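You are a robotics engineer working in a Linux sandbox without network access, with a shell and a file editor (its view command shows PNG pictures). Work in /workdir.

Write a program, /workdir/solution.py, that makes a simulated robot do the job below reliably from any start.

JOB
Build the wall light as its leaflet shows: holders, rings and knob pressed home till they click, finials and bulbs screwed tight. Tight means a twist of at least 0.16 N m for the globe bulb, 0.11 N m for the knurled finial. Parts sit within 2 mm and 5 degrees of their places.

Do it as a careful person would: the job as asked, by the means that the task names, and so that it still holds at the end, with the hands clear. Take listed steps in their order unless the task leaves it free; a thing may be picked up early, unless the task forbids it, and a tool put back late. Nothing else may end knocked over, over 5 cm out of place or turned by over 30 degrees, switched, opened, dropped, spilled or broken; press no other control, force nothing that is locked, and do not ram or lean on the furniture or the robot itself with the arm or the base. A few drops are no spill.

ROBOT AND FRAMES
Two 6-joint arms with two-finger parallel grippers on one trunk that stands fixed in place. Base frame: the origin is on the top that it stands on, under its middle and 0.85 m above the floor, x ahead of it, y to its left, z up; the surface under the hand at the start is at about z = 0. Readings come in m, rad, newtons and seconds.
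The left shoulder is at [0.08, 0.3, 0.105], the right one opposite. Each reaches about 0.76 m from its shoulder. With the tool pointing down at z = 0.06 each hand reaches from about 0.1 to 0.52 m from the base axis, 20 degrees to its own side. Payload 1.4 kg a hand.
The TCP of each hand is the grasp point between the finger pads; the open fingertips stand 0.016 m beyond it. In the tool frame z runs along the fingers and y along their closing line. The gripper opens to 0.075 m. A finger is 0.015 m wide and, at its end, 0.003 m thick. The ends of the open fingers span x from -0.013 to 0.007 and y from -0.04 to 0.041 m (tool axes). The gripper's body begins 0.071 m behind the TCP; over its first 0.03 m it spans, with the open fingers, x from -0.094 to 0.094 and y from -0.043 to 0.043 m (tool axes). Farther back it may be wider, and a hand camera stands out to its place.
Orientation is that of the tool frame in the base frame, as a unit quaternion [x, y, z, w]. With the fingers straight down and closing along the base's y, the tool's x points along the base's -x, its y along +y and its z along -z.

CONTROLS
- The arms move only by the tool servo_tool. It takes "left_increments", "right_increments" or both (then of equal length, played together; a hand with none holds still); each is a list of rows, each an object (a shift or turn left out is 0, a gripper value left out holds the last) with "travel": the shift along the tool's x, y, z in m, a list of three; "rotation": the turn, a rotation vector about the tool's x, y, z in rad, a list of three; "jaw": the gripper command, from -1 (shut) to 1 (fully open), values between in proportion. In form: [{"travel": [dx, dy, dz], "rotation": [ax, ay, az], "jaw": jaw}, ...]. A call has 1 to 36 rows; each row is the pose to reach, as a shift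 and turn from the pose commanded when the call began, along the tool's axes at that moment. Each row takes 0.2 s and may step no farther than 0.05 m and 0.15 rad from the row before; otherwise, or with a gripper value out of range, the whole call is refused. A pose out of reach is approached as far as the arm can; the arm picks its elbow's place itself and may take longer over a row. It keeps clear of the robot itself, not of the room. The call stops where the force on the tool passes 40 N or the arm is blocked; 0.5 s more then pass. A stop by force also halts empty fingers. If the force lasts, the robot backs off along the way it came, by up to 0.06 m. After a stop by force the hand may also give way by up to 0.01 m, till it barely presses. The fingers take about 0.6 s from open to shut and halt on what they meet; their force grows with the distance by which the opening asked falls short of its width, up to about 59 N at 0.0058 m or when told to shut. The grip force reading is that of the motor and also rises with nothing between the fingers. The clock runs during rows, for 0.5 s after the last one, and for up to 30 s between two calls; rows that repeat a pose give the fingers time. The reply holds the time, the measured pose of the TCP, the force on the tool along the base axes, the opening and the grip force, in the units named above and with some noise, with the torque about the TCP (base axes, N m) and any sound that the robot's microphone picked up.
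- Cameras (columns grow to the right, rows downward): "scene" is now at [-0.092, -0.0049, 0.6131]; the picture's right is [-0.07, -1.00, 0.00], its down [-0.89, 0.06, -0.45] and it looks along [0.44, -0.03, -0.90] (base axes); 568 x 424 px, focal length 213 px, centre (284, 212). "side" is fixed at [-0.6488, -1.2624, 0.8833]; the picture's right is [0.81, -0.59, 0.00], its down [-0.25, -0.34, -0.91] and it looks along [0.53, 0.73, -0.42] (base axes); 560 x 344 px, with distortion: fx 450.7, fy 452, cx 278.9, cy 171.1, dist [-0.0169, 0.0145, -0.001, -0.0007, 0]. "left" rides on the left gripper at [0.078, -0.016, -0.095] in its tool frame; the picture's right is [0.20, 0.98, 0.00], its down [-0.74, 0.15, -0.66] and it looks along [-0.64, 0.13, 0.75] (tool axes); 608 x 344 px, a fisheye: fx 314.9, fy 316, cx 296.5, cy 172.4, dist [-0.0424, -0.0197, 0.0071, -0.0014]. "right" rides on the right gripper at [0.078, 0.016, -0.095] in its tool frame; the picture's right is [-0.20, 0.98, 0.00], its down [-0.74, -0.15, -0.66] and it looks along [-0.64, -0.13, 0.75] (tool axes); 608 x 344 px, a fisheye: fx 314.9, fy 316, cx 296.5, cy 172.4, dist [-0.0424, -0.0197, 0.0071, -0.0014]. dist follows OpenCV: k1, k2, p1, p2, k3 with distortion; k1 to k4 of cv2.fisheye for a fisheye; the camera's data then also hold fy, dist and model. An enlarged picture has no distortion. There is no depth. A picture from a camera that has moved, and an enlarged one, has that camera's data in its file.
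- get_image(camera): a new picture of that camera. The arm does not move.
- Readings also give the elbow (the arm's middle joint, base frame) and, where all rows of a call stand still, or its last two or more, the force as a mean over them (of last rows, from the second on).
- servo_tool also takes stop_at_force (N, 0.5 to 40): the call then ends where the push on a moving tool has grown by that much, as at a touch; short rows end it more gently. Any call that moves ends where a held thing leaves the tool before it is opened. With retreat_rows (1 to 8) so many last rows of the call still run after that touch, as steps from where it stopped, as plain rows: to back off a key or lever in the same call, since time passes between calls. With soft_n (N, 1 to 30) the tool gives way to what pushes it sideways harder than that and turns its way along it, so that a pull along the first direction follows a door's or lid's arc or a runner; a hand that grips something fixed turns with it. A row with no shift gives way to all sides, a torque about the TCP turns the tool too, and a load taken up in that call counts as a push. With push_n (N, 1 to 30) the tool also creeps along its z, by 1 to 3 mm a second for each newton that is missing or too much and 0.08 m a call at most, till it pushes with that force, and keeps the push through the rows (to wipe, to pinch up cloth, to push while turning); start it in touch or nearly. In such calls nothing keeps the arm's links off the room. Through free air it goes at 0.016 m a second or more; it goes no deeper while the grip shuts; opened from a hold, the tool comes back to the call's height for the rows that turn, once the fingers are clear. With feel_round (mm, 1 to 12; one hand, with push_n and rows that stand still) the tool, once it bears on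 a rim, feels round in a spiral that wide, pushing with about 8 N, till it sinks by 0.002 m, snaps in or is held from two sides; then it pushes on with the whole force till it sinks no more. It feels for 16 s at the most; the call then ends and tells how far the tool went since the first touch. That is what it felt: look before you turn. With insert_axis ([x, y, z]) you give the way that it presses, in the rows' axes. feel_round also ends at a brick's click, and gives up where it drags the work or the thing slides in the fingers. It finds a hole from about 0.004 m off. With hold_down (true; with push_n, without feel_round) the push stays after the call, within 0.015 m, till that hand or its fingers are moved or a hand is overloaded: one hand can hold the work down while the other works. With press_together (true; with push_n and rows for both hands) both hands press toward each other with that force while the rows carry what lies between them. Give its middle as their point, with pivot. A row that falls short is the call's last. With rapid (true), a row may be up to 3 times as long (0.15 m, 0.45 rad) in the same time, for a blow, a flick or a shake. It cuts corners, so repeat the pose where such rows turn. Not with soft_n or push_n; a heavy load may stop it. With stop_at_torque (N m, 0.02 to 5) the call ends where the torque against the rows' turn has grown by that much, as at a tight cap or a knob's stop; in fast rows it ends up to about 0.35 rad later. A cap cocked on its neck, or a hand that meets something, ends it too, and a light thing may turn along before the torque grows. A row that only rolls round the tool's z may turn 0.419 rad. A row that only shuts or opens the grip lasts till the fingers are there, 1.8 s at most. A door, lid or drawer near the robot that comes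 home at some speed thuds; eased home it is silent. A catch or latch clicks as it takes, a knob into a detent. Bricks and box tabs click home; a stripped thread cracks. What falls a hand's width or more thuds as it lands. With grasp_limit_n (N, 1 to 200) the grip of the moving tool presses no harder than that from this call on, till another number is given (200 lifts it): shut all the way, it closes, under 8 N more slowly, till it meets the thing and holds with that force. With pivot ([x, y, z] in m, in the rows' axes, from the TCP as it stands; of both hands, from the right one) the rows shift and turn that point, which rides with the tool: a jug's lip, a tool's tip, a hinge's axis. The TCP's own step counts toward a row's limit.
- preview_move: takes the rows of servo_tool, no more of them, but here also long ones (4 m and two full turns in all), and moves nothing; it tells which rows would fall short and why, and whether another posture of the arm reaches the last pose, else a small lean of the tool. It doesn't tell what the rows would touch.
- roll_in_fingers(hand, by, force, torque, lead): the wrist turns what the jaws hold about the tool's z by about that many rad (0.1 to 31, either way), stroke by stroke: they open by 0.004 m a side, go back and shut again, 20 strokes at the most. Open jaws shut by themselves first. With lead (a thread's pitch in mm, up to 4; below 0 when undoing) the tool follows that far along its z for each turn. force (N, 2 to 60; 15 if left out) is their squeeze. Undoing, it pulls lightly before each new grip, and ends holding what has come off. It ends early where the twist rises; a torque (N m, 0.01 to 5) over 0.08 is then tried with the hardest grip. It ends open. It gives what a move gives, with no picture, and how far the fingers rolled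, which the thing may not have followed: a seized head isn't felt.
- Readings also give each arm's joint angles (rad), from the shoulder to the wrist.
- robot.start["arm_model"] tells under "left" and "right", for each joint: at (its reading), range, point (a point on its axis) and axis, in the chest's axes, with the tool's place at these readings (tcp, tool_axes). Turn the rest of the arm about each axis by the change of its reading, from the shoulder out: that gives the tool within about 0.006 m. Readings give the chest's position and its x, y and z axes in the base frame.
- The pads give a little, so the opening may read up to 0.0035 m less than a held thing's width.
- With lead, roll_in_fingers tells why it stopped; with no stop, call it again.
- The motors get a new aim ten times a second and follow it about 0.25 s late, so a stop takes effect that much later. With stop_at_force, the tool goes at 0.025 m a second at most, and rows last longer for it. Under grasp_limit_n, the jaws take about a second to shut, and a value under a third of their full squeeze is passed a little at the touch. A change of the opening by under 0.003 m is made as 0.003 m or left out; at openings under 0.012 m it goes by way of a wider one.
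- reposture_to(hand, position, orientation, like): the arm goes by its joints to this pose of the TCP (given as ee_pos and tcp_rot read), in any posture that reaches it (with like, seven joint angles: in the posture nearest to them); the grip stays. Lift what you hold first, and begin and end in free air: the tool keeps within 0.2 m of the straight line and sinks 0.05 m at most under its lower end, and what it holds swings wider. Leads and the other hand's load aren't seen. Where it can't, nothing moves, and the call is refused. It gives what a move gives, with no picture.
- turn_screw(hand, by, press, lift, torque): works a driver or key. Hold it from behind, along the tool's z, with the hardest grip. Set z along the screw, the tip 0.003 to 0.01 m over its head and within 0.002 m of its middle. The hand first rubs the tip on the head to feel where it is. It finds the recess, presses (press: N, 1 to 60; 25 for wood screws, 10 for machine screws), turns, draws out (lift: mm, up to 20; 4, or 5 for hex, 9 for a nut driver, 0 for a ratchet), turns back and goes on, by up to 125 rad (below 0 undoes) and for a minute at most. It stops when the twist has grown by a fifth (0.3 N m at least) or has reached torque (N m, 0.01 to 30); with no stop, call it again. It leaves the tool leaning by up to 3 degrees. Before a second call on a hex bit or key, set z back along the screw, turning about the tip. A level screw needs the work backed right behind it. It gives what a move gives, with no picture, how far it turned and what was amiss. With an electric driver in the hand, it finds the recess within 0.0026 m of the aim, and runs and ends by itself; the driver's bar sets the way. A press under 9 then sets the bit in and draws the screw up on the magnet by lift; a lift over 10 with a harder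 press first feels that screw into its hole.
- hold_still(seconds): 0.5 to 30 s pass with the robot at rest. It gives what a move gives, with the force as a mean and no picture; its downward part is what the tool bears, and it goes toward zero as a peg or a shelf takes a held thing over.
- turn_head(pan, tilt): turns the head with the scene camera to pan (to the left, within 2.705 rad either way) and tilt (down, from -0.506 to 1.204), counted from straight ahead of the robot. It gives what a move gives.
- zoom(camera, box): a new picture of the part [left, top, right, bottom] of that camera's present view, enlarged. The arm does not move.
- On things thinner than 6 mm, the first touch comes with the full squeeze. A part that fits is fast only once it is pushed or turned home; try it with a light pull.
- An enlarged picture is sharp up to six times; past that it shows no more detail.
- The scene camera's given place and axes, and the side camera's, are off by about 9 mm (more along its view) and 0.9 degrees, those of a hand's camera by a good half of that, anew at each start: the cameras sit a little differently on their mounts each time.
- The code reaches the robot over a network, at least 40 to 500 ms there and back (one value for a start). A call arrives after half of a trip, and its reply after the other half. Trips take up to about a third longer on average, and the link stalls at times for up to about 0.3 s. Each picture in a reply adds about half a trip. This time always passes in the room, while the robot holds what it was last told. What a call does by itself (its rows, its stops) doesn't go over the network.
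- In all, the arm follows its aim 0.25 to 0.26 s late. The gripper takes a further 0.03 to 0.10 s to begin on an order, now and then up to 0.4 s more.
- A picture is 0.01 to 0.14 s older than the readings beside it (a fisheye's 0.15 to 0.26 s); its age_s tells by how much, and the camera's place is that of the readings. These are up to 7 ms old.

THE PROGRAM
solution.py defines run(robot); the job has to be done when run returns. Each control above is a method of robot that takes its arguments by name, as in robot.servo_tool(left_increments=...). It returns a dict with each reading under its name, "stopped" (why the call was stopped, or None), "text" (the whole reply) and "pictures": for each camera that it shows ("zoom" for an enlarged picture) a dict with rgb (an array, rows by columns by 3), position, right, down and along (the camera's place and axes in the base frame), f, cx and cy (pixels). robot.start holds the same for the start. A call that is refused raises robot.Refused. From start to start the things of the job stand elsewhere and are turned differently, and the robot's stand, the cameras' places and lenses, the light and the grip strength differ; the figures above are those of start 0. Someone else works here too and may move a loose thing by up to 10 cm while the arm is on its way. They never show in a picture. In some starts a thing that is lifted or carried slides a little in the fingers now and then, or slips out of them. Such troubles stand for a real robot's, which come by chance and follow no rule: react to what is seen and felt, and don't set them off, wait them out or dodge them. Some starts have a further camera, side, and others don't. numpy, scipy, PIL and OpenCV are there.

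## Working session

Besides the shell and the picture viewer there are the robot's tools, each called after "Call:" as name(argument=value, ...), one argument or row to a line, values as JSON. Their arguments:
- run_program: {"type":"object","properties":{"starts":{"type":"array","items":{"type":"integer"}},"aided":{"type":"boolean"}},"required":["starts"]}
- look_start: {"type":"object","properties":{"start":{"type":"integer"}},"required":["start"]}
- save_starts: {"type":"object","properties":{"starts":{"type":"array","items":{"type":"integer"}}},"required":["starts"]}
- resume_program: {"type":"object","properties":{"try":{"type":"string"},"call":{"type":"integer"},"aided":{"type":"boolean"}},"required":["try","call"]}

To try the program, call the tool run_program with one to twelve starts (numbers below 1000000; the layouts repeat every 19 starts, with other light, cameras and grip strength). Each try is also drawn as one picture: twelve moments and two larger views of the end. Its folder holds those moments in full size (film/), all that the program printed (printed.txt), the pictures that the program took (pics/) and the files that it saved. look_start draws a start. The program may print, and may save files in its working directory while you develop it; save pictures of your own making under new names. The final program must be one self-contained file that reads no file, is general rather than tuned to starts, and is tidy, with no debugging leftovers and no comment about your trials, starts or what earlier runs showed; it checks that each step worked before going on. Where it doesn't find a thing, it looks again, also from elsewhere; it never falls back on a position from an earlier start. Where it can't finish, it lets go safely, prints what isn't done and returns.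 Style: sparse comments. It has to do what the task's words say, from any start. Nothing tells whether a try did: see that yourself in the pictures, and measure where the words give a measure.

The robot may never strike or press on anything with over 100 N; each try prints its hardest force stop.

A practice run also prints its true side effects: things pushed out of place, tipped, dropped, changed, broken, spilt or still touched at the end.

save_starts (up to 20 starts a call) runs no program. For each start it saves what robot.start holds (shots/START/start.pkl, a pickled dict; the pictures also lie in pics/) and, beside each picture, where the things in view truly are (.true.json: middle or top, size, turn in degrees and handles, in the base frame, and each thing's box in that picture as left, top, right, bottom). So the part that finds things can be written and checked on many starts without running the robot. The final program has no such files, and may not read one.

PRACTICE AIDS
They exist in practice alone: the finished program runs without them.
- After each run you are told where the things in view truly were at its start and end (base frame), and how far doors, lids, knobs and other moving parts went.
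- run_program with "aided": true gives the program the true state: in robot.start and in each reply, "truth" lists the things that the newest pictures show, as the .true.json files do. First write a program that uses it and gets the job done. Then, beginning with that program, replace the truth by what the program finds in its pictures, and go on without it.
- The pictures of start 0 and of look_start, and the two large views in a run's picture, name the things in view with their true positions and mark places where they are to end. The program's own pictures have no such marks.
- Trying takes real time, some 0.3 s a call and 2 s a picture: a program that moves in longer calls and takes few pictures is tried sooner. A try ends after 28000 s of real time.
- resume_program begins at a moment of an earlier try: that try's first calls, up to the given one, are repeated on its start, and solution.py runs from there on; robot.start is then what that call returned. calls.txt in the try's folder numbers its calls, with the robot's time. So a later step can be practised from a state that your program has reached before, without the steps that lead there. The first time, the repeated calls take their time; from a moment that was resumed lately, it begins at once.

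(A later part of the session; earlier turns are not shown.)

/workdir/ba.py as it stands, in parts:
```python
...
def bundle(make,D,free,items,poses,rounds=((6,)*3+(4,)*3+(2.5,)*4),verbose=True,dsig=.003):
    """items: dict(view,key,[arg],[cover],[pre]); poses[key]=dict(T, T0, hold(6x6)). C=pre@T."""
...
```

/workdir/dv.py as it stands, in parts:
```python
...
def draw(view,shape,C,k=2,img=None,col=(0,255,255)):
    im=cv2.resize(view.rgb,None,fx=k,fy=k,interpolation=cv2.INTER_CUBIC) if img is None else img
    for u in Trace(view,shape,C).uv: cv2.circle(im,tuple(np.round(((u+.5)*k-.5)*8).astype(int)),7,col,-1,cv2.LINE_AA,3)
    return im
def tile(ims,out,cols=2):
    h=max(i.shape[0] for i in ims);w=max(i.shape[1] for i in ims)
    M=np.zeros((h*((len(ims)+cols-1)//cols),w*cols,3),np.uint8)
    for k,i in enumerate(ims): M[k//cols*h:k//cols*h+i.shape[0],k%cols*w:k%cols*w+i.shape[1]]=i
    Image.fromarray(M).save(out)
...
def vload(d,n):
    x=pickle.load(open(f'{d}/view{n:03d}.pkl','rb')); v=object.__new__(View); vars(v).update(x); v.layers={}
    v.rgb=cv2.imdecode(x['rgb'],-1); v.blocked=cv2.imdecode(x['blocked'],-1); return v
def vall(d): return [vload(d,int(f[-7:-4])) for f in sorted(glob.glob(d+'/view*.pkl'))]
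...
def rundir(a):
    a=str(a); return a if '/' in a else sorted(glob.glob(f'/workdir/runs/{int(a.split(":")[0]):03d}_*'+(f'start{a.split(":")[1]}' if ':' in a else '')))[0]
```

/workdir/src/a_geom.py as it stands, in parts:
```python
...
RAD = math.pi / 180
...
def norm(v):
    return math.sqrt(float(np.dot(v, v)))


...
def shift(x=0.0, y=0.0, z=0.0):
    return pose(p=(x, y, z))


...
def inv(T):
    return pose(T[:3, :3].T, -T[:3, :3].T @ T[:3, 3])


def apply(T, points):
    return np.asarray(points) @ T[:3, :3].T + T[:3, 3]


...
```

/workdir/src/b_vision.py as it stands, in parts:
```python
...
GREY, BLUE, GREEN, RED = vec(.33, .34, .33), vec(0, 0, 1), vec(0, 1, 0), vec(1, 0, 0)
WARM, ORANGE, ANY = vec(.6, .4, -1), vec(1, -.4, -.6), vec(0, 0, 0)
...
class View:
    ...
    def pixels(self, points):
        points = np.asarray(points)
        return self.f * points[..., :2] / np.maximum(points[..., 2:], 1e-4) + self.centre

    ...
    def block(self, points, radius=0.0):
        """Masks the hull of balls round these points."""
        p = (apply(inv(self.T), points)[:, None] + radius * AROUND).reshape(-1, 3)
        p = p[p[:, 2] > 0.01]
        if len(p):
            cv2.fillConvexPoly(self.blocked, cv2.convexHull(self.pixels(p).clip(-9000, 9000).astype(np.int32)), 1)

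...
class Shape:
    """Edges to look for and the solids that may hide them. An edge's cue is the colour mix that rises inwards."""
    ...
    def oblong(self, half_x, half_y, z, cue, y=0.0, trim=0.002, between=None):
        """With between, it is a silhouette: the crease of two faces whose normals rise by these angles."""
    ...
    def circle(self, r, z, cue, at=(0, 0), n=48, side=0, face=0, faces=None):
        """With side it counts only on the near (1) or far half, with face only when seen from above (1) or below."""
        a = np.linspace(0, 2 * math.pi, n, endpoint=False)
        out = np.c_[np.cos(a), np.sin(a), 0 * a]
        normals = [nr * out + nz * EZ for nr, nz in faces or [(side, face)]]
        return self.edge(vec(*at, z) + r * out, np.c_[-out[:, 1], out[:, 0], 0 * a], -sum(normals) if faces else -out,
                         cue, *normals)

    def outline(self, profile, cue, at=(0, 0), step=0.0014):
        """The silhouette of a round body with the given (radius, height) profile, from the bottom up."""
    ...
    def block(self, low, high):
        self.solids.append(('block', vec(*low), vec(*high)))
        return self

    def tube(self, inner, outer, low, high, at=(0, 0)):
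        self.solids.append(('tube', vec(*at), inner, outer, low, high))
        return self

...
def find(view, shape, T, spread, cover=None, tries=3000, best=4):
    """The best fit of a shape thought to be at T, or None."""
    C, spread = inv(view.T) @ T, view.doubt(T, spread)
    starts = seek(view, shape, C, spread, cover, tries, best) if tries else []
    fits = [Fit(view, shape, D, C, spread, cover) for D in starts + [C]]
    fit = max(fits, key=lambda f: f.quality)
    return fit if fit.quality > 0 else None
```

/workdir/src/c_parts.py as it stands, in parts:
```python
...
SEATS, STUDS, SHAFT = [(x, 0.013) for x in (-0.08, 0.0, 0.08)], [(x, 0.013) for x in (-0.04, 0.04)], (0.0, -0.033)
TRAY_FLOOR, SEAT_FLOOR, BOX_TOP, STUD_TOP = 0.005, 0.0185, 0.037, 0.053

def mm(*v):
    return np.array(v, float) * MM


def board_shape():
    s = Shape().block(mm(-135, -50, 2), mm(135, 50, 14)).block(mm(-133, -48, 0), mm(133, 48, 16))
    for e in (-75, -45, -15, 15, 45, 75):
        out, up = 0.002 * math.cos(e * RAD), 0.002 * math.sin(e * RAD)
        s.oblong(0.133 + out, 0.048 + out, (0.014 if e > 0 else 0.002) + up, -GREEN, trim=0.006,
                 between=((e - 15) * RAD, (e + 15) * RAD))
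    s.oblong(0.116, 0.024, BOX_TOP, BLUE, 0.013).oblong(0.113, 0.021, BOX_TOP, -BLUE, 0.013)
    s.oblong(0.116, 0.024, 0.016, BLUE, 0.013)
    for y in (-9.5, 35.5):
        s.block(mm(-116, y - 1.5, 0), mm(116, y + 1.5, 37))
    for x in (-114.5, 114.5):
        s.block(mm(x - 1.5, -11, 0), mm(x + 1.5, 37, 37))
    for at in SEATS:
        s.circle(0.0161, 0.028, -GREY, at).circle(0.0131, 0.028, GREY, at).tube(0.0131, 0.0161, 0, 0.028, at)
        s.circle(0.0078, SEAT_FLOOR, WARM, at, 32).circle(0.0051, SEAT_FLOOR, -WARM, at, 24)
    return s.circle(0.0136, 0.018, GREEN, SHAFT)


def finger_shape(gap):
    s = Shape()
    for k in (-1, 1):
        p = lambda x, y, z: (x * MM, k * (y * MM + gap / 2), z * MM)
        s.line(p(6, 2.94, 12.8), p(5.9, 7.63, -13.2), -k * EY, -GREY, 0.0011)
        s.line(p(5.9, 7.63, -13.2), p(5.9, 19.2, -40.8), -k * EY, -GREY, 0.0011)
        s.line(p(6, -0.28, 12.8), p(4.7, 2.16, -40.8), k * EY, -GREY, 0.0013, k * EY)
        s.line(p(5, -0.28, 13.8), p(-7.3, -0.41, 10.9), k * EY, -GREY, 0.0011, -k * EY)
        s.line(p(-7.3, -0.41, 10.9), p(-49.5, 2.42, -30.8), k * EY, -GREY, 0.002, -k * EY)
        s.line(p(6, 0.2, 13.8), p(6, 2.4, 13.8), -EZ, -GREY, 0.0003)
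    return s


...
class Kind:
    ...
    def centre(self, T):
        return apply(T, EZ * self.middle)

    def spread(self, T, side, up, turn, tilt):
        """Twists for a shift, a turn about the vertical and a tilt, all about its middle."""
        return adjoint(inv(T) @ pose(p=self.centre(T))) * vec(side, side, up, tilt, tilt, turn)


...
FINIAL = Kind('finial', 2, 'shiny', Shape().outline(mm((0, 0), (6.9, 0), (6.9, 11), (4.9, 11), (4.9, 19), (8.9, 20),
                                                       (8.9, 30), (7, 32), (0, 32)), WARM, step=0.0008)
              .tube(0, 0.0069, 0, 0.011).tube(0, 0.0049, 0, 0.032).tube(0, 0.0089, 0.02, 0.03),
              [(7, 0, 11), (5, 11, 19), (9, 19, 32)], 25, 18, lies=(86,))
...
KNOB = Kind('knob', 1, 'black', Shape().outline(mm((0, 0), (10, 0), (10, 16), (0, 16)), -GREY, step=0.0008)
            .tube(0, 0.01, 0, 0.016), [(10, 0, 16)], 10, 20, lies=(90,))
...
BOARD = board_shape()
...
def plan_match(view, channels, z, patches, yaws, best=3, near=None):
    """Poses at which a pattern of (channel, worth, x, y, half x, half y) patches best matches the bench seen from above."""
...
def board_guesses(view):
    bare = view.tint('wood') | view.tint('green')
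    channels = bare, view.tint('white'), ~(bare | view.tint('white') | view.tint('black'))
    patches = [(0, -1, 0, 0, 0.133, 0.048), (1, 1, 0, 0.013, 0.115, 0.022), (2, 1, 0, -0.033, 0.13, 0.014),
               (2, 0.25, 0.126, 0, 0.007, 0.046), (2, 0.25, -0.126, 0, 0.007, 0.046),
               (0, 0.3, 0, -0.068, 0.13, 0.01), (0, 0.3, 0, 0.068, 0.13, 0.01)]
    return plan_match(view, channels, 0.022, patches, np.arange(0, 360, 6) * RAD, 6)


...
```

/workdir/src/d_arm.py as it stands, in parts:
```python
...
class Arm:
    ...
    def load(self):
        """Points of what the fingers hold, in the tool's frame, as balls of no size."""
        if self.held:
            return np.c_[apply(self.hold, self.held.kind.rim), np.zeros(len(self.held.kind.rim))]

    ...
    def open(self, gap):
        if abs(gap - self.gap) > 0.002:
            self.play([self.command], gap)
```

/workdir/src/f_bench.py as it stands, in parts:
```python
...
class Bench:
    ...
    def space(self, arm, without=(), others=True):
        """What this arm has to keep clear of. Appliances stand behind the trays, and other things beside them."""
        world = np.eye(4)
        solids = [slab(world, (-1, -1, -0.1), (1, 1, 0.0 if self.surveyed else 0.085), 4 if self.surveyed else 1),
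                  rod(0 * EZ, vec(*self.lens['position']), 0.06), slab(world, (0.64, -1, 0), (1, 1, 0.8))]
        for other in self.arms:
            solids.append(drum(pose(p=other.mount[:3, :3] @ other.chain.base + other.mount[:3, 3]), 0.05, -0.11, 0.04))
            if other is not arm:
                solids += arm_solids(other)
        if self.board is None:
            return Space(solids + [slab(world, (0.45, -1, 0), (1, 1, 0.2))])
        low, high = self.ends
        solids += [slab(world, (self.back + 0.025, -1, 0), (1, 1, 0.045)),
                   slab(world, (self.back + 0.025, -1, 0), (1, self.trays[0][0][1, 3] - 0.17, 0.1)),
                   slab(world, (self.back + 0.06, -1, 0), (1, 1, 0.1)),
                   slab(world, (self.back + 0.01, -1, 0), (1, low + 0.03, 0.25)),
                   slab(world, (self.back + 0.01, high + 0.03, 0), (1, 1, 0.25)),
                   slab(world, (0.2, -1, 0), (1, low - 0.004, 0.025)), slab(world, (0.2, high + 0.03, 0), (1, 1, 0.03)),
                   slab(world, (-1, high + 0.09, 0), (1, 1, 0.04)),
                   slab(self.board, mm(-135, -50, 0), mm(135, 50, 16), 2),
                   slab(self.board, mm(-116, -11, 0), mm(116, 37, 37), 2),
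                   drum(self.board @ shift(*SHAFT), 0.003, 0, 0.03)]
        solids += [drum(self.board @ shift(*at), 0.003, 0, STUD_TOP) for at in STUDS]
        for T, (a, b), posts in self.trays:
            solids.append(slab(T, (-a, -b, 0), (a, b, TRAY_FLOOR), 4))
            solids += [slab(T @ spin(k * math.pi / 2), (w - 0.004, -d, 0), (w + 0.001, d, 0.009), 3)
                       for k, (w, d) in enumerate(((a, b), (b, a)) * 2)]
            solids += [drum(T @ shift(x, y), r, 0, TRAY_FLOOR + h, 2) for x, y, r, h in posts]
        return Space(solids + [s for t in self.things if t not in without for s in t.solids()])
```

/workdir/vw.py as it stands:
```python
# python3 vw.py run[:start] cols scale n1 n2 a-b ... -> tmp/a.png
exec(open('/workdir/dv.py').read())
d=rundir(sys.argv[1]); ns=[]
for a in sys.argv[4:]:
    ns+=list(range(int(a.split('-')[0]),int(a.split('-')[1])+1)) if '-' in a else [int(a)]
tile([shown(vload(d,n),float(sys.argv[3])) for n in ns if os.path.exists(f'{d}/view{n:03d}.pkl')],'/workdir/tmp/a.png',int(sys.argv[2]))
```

```bash
cd /workdir && cat runs/013_start11/log.txt | cut -c1-1500
```

```text
  81  213.1   0.0 time_s: 213.1
left_ee_pos: [0.1834, 0.2107, 0.0647]
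left_tcp_rot: [0.435, 0.9, 0.014, -0.016]
left_ft_force: [-0.6, 1.2, -0.1]
left_ft_torque: [0.03, 0.0, 0.0]
left_opening: 0.0
left_grip_force: 44.6
left_joint angles: [0.703, -0.232, 0.0, 2.279, 1.134, 1.588, -0.195]
left_elbow: [0.029, 0.326, 0.3619]
right_ee_pos: [0.1359, -0.5696, 0.2183]
right_tcp_rot: [0.59, 0.784, -0.115, 0.153]
right_ft_force: [1.4, -2.4, 2.5]
right_ft_torque: [0.04, -0.05, 0.02]
right_opening: 0.075
right_grip_force: 0.1
right_joint angles: [-1.297, -0.096, 0.0, 1.545, 1.307, 1.567, -0.007]
right_elbow: [0.0588, -0.295, 0.368]
chest position: [-0.0, 0.0, 0.1052]
chest axes: [[1.0, 0.0, 0.0], [0.0, 1.0, 0.0], [0.0, 0.0, 1.0]]
head pan, tilt: [0.358, 0.927]
  81  213.1   0.0 ['stopped', 'text', 'time_s', 'left_ee_pos', 'left_tcp_rot', 'left_ft_force', 'left_ft_torque', 'left_opening', 'left_grip_force', 'left_joint angles', 'left_elbow', 'right_ee_pos', 'right_tcp_rot', 'right_ft_force', 'right_ft_torque', 'right_opening', 'right_grip_force', 'right_joint angles', 'right_elbow', 'chest position', 'chest axes', 'head pan, tilt', 'pictures']
  81  213.1   0.0 [[-0.61  0.8   0.    0.17]
 [ 0.8   0.61  0.    0.22]
 [ 0.    0.   -1.    0.06]
 [ 0.    0.    0.    1.  ]] [ 0.7  -0.23  2.28  1.13  1.59 -0.2 ]
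  82  213.1   0.0 PREVIEW {'stopped': None, 'text': "left hand would fall short: row 6, 7, 8, 9, 10, 11, 12 (row 6: the arm would meet the robot's body; short by 0.005 m and 0.0 rad; no clear posture reaches the last pose from here; it does with the tool turned by [-0.157, 0.209, 0.017] rad about the base axes)", 'left hand would fall short': "row 6, 7, 8, 9, 10, 11, 12 (row 6: the arm would meet the robot's body; short by 0.005 m and 0.0 rad; no clear posture reaches the last pose from here; it does with the tool turned by [-0.157, 0.209, 0.017] rad about the base axes)"}
  83  214.3   0.0 time_s: 214.3
left_ee_pos: [0.1828, 0.2109, 0.0525]
left_tcp_rot: [0.434, 0.9, 0.014, -0.017]
left_ft_force: [0.6, -0.1, 1.1]
left_ft_torque: [-0.02, 0.01, -0.02]
left_opening: 0.0
left_grip_force: 44.7
left_joint angles: [0.703, -0.22, 0.0, 2.32, 1.082, 1.59, -0.194]
left_elbow: [0.0311, 0.3239, 0.3632]
left hand out of reach, approached as far as the arm can: row 3 (row 3: the arm would meet the robot's body; short by 0.013 m and 0.0 rad)
right_ee_pos: [0.1359, -0.5696, 0.2183]
right_tcp_rot: [0.59, 0.784, -0.115, 0.153]
right_ft_force: [1.3, -1.9, 2.8]
right_ft_torque: [0.02, -0.03, 0.07]
right_opening: 0.075
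right_grip_force: 0.1
right_joint angles: [-1.297, -0.096, 0.0, 1.545, 1.307, 1.567, -0.007]
right_elbow: [0.0588, -0.295, 0.368]
left joints allow a turn about the tool's z of: [1.92, 0.0]
chest position: [-0.0, 0.0, 0.1052]
chest axes: [[1.0, 0.0, 0.0], [0.0, 1.0, 0.0], [0.0, 0.0, 1.0]]
head pan, tilt: [0.358, 0.927]
  83  214.3   0.0 [[-0.61  0.79  0.    0.17]
 [ 0.79  0.61  0.    0.22]
 [ 0.    0.   -1.    0.05]
 [ 0.    0.    0.    1.  ]]
  85  216.1   0.0 time_s: 216.1
left_ee_pos: [0.1843, 0.2111, 0.0815]
left_tcp_rot: [0.433, 0.901, 0.014, -0.02]
left_ft_force: [-1.7, 0.1, -2.2]
left_ft_torque: [0.0, 0.0, 0.02]
left_opening: 0.0
left_grip_force: 44.5
left_joint angles: [0.698, -0.237, 0.0, 2.218, 1.208, 1.59, -0.197]
left_elbow: [0.028, 0.327, 0.362]
right_ee_pos: [0.1359, -0.5696, 0.2183]
right_tcp_rot: [0.59, 0.784, -0.115, 0.153]
right_ft_force: [0.9, -1.6, 2.0]
right_ft_torque: [0.04, -0.01, 0.04]
right_opening: 0.075
right_grip_force: 0.0
right_joint angles: [-1.297, -0.096, 0.0, 1.545, 1.307, 1.567, -0.007]
right_elbow: [0.0588, -0.295, 0.368]
left joints allow a turn about the tool's z of: [1.92, -2.443]
chest position: [-0.0, 0.0, 0.1052]
chest axes: [[1.0, 0.0, 0.0], [0.0, 1.0, 0.0], [0.0, 0.0, 1.0]]
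head pan, tilt: [0.358, 0.927]
  85  216.1   0.0 [[-0.61  0.8  -0.01  0.17]
 [ 0.8   0.61  0.01  0.21]
 [ 0.01 -0.   -1.    0.08]
 [ 0.    0.    0.    1.  ]]
  85  216.1   0.0 yaw -2.5 [ 0.92 -0.4   2.55  1.03  1.59 -1.56]
  86  216.1   0.0 PREVIEW {'stopped': None, 'text': 'every row is in reach', 'every row is in reach': ''}
  86  216.1   0.0 yaw -2.0 [ 0.89 -0.3   2.49  0.99  1.59 -1.09]
  87  216.1   0.0 PREVIEW {'stopped': None, 'text': 'every row is in reach', 'every row is in reach': ''}
  87  216.1   0.0 yaw -1.5 [ 0.82 -0.23  2.44  0.97  1.59 -0.66]
  88  216.1   0.1 PREVIEW {'stopped': None, 'text': 'every row is in reach', 'every row is in reach': ''}
  88  216.1   0.1 yaw -1.0 [ 0.72 -0.18  2.41  0.96  1.59 -0.26]
  89  216.1   0.1 PREVIEW {'stopped': None, 'text': "left hand would fall short: row 5 (row 5: the arm would meet the robot's body; short by 0.012 m and 0.0 rad; no clear posture reaches the last pose from here; it does with the tool turned by [-0.14, 0.209, 0.0] rad about the base axes)", 'left hand would fall short': "row 5 (row 5: the arm would meet the robot's body; short by 0.012 m and 0.0 rad; no clear posture reaches the last pose from here; it does with the tool turned by [-0.14, 0.209, 0.0] rad about the base axes)"}
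  89  216.1   0.1 yaw -0.5 [ 0.61 -0.18  2.4   0.96  1.59  0.13]
  90  216.1   0.1 PREVIEW {'stopped': None, 'text': 'every row is in reach', 'every row is in reach': ''}
  90  216.1   0.1 yaw 0.0 [ 0.51 -0.2   2.42  0.96  1.59  0.53]
  91  216.1   0.1 PREVIEW {'stopped': None, 'text': 'every row is in reach', 'every row is in reach': ''}
  91  216.1   0.1 yaw 0.5 [ 0.42 -0.26  2.47  0.98  1.59  0.94]
  92  216.1   0.1 PREVIEW {'stopped': None, 'text': 'every row is in reach', 'every row is in reach': ''}
  92  216.1   0.1 yaw 1.0 [ 0.37 -0.35  2.53  1.01  1.59  1.39]
  93  216.1   0.1 PREVIEW {'stopped': None, 'text': 'every row is in reach', 'every row is in reach': ''}
  93  216.1   0.1 end
```

```bash
cd /workdir
python3 vw.py 11:11 3 0.8 3-8 && cat ba.py | head -60
```

```text
exec(open('dv.py').read())
def bundle(make,D,free,items,poses,rounds=((6,)*3+(4,)*3+(2.5,)*4),verbose=True,dsig=.003):
    """items: dict(view,key,[arg],[cover],[pre]); poses[key]=dict(T, T0, hold(6x6)). C=pre@T."""
    from scipy.spatial import cKDTree
    D=dict(D); D0=dict(D); keys=list(poses); n=len(free); N=n+6*len(keys)
    for reach in rounds:
        H=np.zeros((N,N)); b=np.zeros(N); qs=[]; cache={}
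        H[:n,:n]+=np.eye(n)/dsig**2; b[:n]+=np.array([D0[k]-D[k] for k in free])/dsig**2
        for it in items:
            a=it.get('arg',())
            if a not in cache: cache[a]=(make(D,*a),[make({**D,k:D[k]+2e-6},*a) for k in free])
            base,pert=cache[a]
            v=it['view']; C=it['C']=it.get('pre',np.eye(4))@poses[it['key']]['T']; tr=Trace(v,base,C,it.get('cover'))
            if len(tr.points)<10: continue
            o,g=tr.search(reach); J=tr.slopes(C); eye=inv(C)[:3,3]; K=[]
            for s in pert:
                sol=s.solids; s.solids=[]; pts=s.edges(eye)[0]; s.solids=sol
                dist,j=cKDTree(pts).query(tr.points); dp=(pts[j]-tr.points)/2e-6; dp[dist>2e-5]=0
                K.append((J[:,:3]*dp).sum(1))
            A=np.c_[np.array(K).reshape(n,len(o)).T,J]; k=keys.index(it['key']); idx=np.r_[:n,n+6*k:n+6*k+6]
            w=np.clip((g-.03)/.1,0,1)/(1+(o/(.35*reach))**2)**2*0.3
            H[np.ix_(idx,idx)]+=A.T@(A*w[:,None]); b[idx]+=A.T@(w*o)
            it['q']=np.mean((abs(o)<1.2)&(g>.05)); qs.append(it['q'])
        for k,key in enumerate(keys):
            p=poses[key]; s=slice(n+6*k,n+6*k+6); hold=p.get('hold',np.diag([1e2]*3+[1]*3)); H[s,s]+=hold
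            if 'T0' in p: b[s]-=hold@untwist(inv(p['T0'])@p['T'])
        d=np.linalg.solve(H,b)
        for k,x in zip(free,d): D[k]+=x
        for k,key in enumerate(keys): poses[key]['T']=poses[key]['T']@twist(d[n+6*k:n+6*k+6])
    sd=dict(zip(free,np.sqrt(np.diag(np.linalg.inv(H)))))
    if verbose: print('q %.2f'%np.mean(qs),' '.join('%s=%.2f%s'%(k,D[k]*1000,'(%.2f)'%(sd[k]*1e3) if k in sd else '') for k in D))
    return D
```

View /workdir/tmp/a.png

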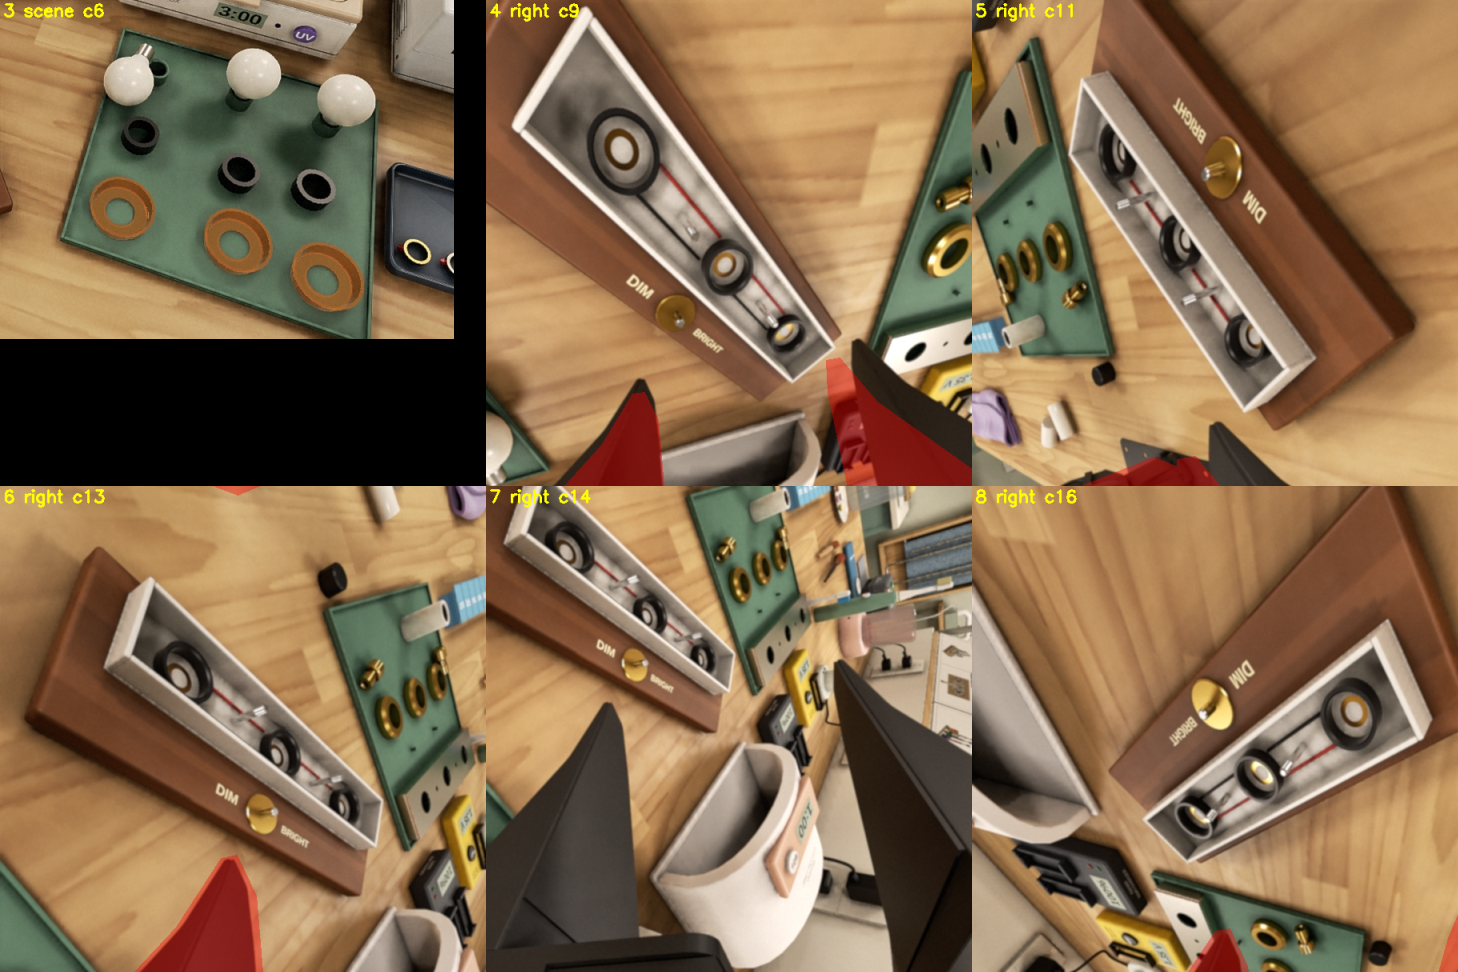

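```bash
cd /workdir && cat > t_b5.py <<'EOF'
exec(open('ba.py').read())
exec(open('t_z.py').read().split('\n\n')[0]) if False else None
def make(D):
    s = Shape().block((-.135,-.05,D['z0']+.002), (.135,.05,D['z1']-.002)).block((-.133,-.048,D['z0']), (.133,.048,D['z1']))
    for e in (-75, -45, -15, 15, 45, 75):
        out, up = 0.002 * math.cos(e * RAD), 0.002 * math.sin(e * RAD)
        s.oblong(D['hx']-.002 + out, D['hy']-.002 + out, (D['z1']-.002 if e > 0 else D['z0']+.002) + up, -GREEN, trim=0.006,
                 between=((e - 15) * RAD, (e + 15) * RAD))
    s.oblong(0.116, 0.024, BOX_TOP, BLUE, 0.013).oblong(0.113, 0.021, BOX_TOP, -BLUE, 0.013)
    s.oblong(0.116, 0.024, D['zb'], BLUE, 0.013)
    for y in (-9.5, 35.5):
        s.block(mm(-116, y - 1.5, 0), mm(116, y + 1.5, 37))
    for x in (-114.5, 114.5):
        s.block(mm(x - 1.5, -11, 0), mm(x + 1.5, 37, 37))
    for at in SEATS:
        s.circle(D['so'], D['zs'], -GREY, at).circle(D['si'], D['zs'], GREY, at).tube(0.0131, 0.0161, 0, 0.028, at)
        s.circle(0.0078, D['zf'], WARM, at, 32).circle(0.0051, D['zf'], -WARM, at, 24)
    return s.circle(D['rd'], D['zd'], GREEN, (0,D['yd']))
import pickle
def ckboard(d):
    c,data=pickle.load(open(d+'/ck_survey.pkl','rb')); return data['bench']['board']
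items=[];poses={}
d=rundir('11:11'); B=ckboard(d)
ims=[]
for v in vall(d):
    if v.cam=='scene' or v.n>31: continue
    f=find(v,BOARD,B,1e-4*np.eye(6),tries=3000)
    if f and f.quality>.5:
        items.append(dict(view=v,key=v.n)); poses[v.n]=dict(T=f.C)
print(len(items))
for z0 in (0,-.004):
    D=dict(z0=z0,z1=.016,hx=.135,hy=.05,zb=.016,so=.0161,si=.0131,zs=.028,zf=.0185,rd=.0136,zd=.018,yd=-.033)
    D=bundle(make,D,list(D),items,poses)
pickle.dump((D,{k:p['T'] for k,p in poses.items()}),open('tmp/b5.pkl','wb'))
sel=sorted(items,key=lambda it: abs(inv(it['C'])[2,3])/norm(inv(it['C'])[:3,3]))[:4]
ims=[]
for it in sel:
    im=draw(it['view'],make(D),it['C'],k=2)
    for p in [(-.04,.013,z) for z in (.049,.053)]+[(.04,.013,z) for z in (.049,.053)]+[(0,-.033,z) for z in (.026,.03,.034)]:
        u=it['view'].pixels(apply(it['C'],p)); cv2.circle(im,tuple(np.round((u+.5)*2-.5).astype(int)),2,(255,0,0),-1)
    c=((it['view'].pixels(apply(it['C'],(0,0,.025)))+.5)*2).astype(int).clip(350,866)
    ims.append(im[c[1]-350:c[1]+350,c[0]-350:c[0]+350])
tile(ims,'tmp/a.png')
EOF
python3 t_b5.py
```

```text
26
q 0.81 z0=-1.11(0.14) z1=15.89(0.10) hx=134.88(0.06) hy=49.95(0.05) zb=16.47(0.06) so=15.97(0.03) si=13.23(0.03) zs=28.01(0.06) zf=18.51(0.06) rd=13.77(0.04) zd=17.75(0.10) yd=-32.92(0.07)
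q 0.81 z0=-4.15(0.12) z1=15.98(0.10) hx=134.84(0.06) hy=49.82(0.05) zb=16.47(0.06) so=15.97(0.03) si=13.23(0.03) zs=27.99(0.06) zf=18.49(0.06) rd=13.77(0.05) zd=17.74(0.11) yd=-32.92(0.07)
```

View /workdir/tmp/a.png

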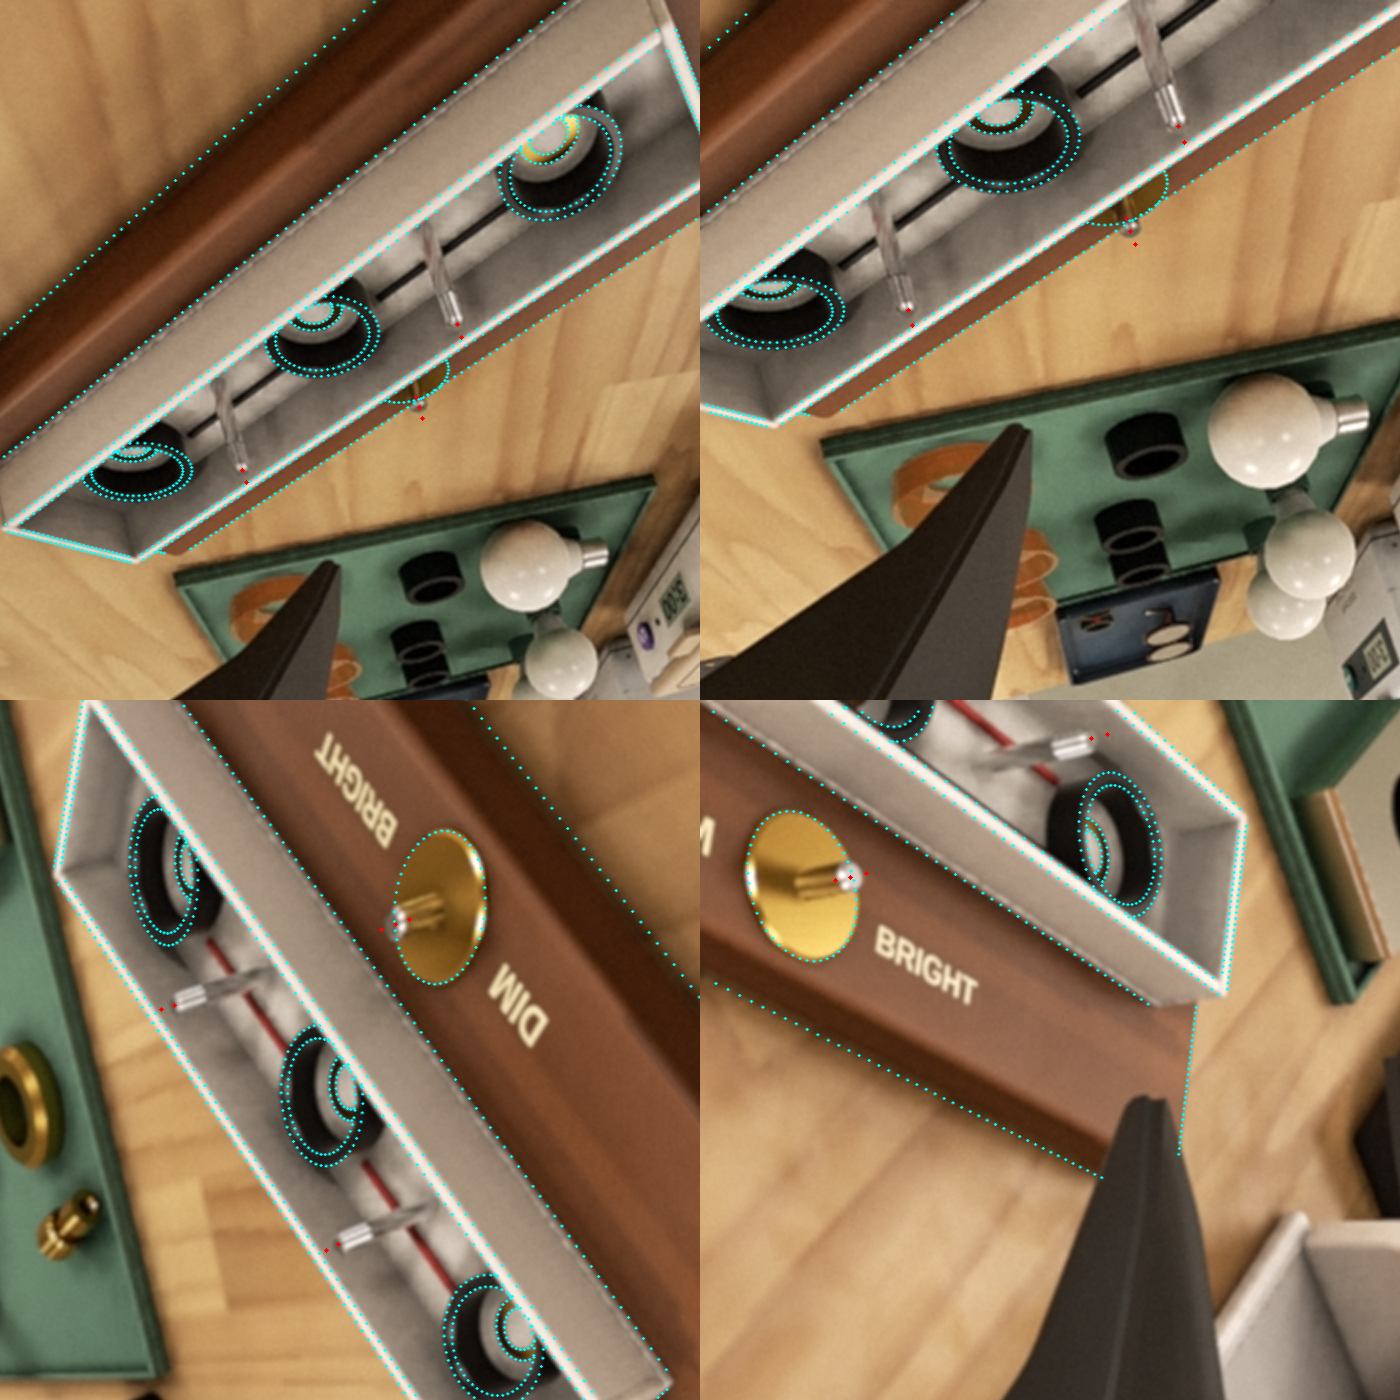

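```bash
cd /workdir && python3 - <<'EOF'
s=open('src/c_parts.py').read()
s=s.replace("TRAY_FLOOR, SEAT_FLOOR, BOX_TOP, STUD_TOP = 0.005, 0.0185, 0.037, 0.053","TRAY_FLOOR, SLAB_TOP, SEAT_FLOOR, SEAT_TOP, SHAFT_TOP, BOX_TOP, STUD_TOP = 0.005, 0.02, 0.0225, 0.032, 0.0345, 0.041, 0.053")
a=s.index('def board_shape():'); b=s.index('def finger_shape')
s=s[:a]+'''def board_shape():
    s = Shape().block(mm(-135, -50, 4), mm(135, 50, 18)).block(mm(-133, -48, 2), mm(133, 48, 20))
    for e in (-75, -45, -15, 15, 45, 75):
        out, up = 0.002 * math.cos(e * RAD), 0.002 * math.sin(e * RAD)
        s.oblong(0.133 + out, 0.048 + out, (0.018 if e > 0 else 0.004) + up, -GREEN, trim=0.006,
                 between=((e - 15) * RAD, (e + 15) * RAD))
    s.oblong(0.116, 0.024, BOX_TOP, BLUE, 0.013).oblong(0.113, 0.021, BOX_TOP, -BLUE, 0.013)
    s.oblong(0.116, 0.024, 0.0204, BLUE, 0.013)
    for y in (-9.5, 35.5):
        s.block(mm(-116, y - 1.5, 0), mm(116, y + 1.5, 41))
    for x in (-114.5, 114.5):
        s.block(mm(x - 1.5, -11, 0), mm(x + 1.5, 37, 41))
    for at in SEATS:
        s.circle(0.016, SEAT_TOP, -GREY, at).circle(0.0132, SEAT_TOP, GREY, at).tube(0.0132, 0.016, 0, SEAT_TOP, at)
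        s.circle(0.0078, SEAT_FLOOR, WARM, at, 32).circle(0.0051, SEAT_FLOOR, -WARM, at, 24)
    return s.circle(0.0138, 0.0218, GREEN, SHAFT)


'''+s[b:]
s=s.replace("return plan_match(view, channels, 0.022, patches","return plan_match(view, channels, 0.026, patches")
open('src/c_parts.py','w').write(s)
s=open('src/f_bench.py').read()
s=s.replace("mm(135, 50, 16), 2)","mm(135, 50, 20), 2)").replace("mm(116, 37, 37), 2)","mm(116, 37, 41), 2)").replace("0.003, 0, 0.03)]","0.003, 0, SHAFT_TOP)]")
open('src/f_bench.py','w').write(s)
EOF
cat > t_l.py <<'EOF'
exec(open('dv.py').read())
ims=[]
for st in (0,1,9,13):
    for v in vall(rundir(f'10:{st}')):
        if hasattr(v,'about'):
            print(st,v.n,v.about if not isinstance(v.about,tuple) else v.about[0],round(v.f))
            im=v.rgb[130:478,130:478].copy(); cv2.putText(im,'%d:%d'%(st,v.n),(4,20),0,.7,(255,255,0),2); ims.append(cv2.resize(im,None,fx=.6,fy=.6,interpolation=cv2.INTER_AREA))
tile(ims,'tmp/a.png',8)
EOF
python3 t_l.py | tr '\n' ';' | cut -c1-1500; cat ex/survey.py
```

```text
0 43 finial 1159;0 44 finial 1179;0 45 finial 1536;0 46 finial 1550;0 47 finial 1176;0 48 finial 1172;0 49 knob 1172;0 50 knob 1168;1 44 finial 1164;1 45 finial 1153;1 46 knob 1200;1 47 knob 1174;1 48 finial 1209;1 49 finial 1166;9 44 knob 1191;9 45 knob 1172;9 46 finial 1192;9 47 finial 1146;9 48 finial 1164;9 49 finial 1151;9 50 knob 1139;9 51 knob 1212;13 44 knob 1173;13 45 knob 1194;13 46 finial 1220;13 47 finial 1573;13 48 finial 1171;13 49 finial 1154;
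def develop(robot):
    job = Surveyor(robot)
    job.survey()
    show_things(job.bench)
    checkpoint(job, 'survey')
    arm = job.arms[0]
    for t in job.bench.things:
        if t.kind in (KNOB, FINIAL) and t.score > 0.5:
            qs = list(itertools.islice(job.vantages(arm, t.centre, 0.15), 40))
            if not qs: continue
            far = max(qs, key=lambda q: norm((arm.pose_at(q) @ arm.eye)[:3, 3] - (arm.pose_at(qs[0]) @ arm.eye)[:3, 3]))
            for q in (qs[0], far):
                if job.travel(arm, q, rest=2):
                    v = job.view_from_hand(arm, t.centre, 0.035); v.about = (t.kind.name, t.T)
    job.park(arm)
```

View /workdir/tmp/a.png

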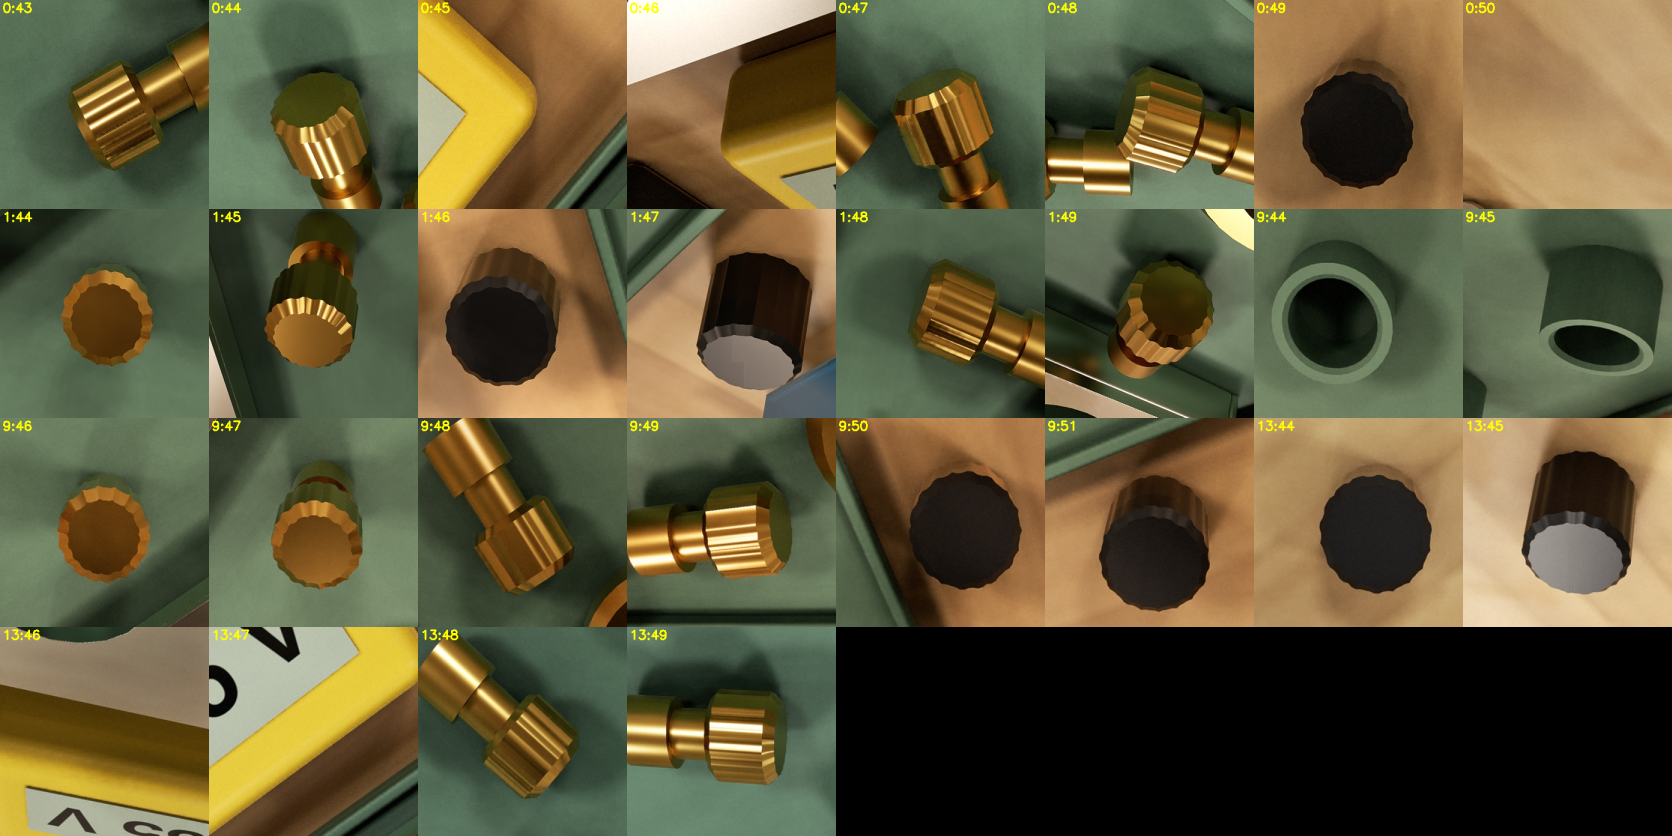

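```bash
cd /workdir && cat > t_d2.py <<'EOF'
exec(open('ba.py').read())
V=lambda st,n: vload(rundir(f'10:{st}'),n)
def knob(D):
    return Shape().outline([(0,0),(D['r'],0),(D['r'],D['h1']),(D['r2'],D['h']),(0,D['h'])],-GREY,step=.0005).tube(0,D['r']-.0003,0,D['h1'])
def fin(D):
    return Shape().outline([(0,0),(D['rb'],0),(D['rb'],D['zb']),(D['rn'],D['zb']),(D['rn'],D['z1']),(D['r1'],D['z1']),(D['r'],D['z2']),(D['r'],D['z3']),(D['r4'],D['h']),(0,D['h'])],WARM,step=.0005).tube(0,D['rb']-.0002,0,D['zb']).tube(0,D['rn']-.0002,0,D['h']).tube(0,D['r']-.0002,D['z2'],D['z3'])
ims=[]
items=[];poses={}
for st,ns in ((1,(46,47)),(9,(50,51)),(13,(44,45))):
    vs=[V(st,n) for n in ns]
    D=dict(r=.0112,h1=.0165,r2=.0098,h=.018)
    T0=shift(*KNOB.centre(vs[0].about[1])[:2],-.004)
    f=find(vs[0],knob(D),T0,np.diag((.004,.004,.0005,1e-4,1e-4,1e-4)))
    poses[st]=dict(T=f.T,T0=shift(*f.T[:2,3],-.004),hold=np.diag([1e2,1e2,1e7,1e6,1e6,1e6]))
    items+=[dict(view=v,key=st,pre=inv(v.T)) for v in vs]
D=bundle(knob,D,list(D),items,poses,rounds=(14,)*4+(8,)*3+(4,)*4)
print([p['T'][:3,3] for p in poses.values()])
ims+=[draw(it['view'],knob(D),it['C'],k=1)[130:478,130:478] for it in items]
items=[];poses={}
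for st,ns in ((0,(43,44)),(0,(47,48)),(1,(44,45)),(9,(46,47)),(9,(48,49)),(13,(48,49))):
    vs=[V(st,n) for n in ns]
    D=dict(rb=.0069,zb=.011,rn=.0049,z1=.019,r1=.0075,r=.0089,z2=.0205,z3=.030,r4=.0065,h=.032)
    T0=vs[0].about[1]; f=find(vs[0],fin(D),T0,FINIAL.spread(T0,.002,.001,.1,.03))
    poses[st,ns]=dict(T=f.T,T0=f.T,hold=np.diag([1e2,1e2,1e2,1,1,1e6]))
    items+=[dict(view=v,key=(st,ns),pre=inv(v.T)) for v in vs]
D=bundle(fin,D,list(D),items,poses,rounds=(10,)*4+(6,)*3+(4,)*4)
print([(p['T'][:3,3],p['T'][2,2]) for p in poses.values()])
ims+=[draw(it['view'],fin(D),it['C'],k=1)[104:504,104:504] for it in items]
tile([cv2.resize(i,(280,280),interpolation=cv2.INTER_AREA) for i in ims],'tmp/a.png',6)
EOF
python3 t_d2.py
```

```text
q 0.58 r=10.86(0.01) h1=16.79(0.28) r2=10.67(0.05) h=17.89(0.12)
[array([ 0.222 ,  0.7394, -0.0043]), array([ 0.1664,  0.419 , -0.0037]), array([ 0.1366,  0.6427, -0.0026])]
q 0.55 rb=6.88(0.01) zb=9.83(0.04) rn=4.87(0.02) z1=19.21(0.04) r1=8.77(0.03) r=8.83(0.01) z2=21.18(1.68) z3=29.92(0.06) r4=6.67(0.07) h=32.11(0.04)
[(array([0.3017, 0.3655, 0.0104]), np.float64(0.08612487474707037)), (array([0.3186, 0.3909, 0.0096]), np.float64(0.07956748858948959)), (array([0.3507, 0.5425, 0.0014]), np.float64(0.9971167676822363)), (array([0.3455, 0.4491, 0.0003]), np.float64(0.9891061259016453)), (array([0.3527, 0.5973, 0.0077]), np.float64(0.11204243172500279)), (array([0.3091, 0.5557, 0.0085]), np.float64(0.12362681586619469))]
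```

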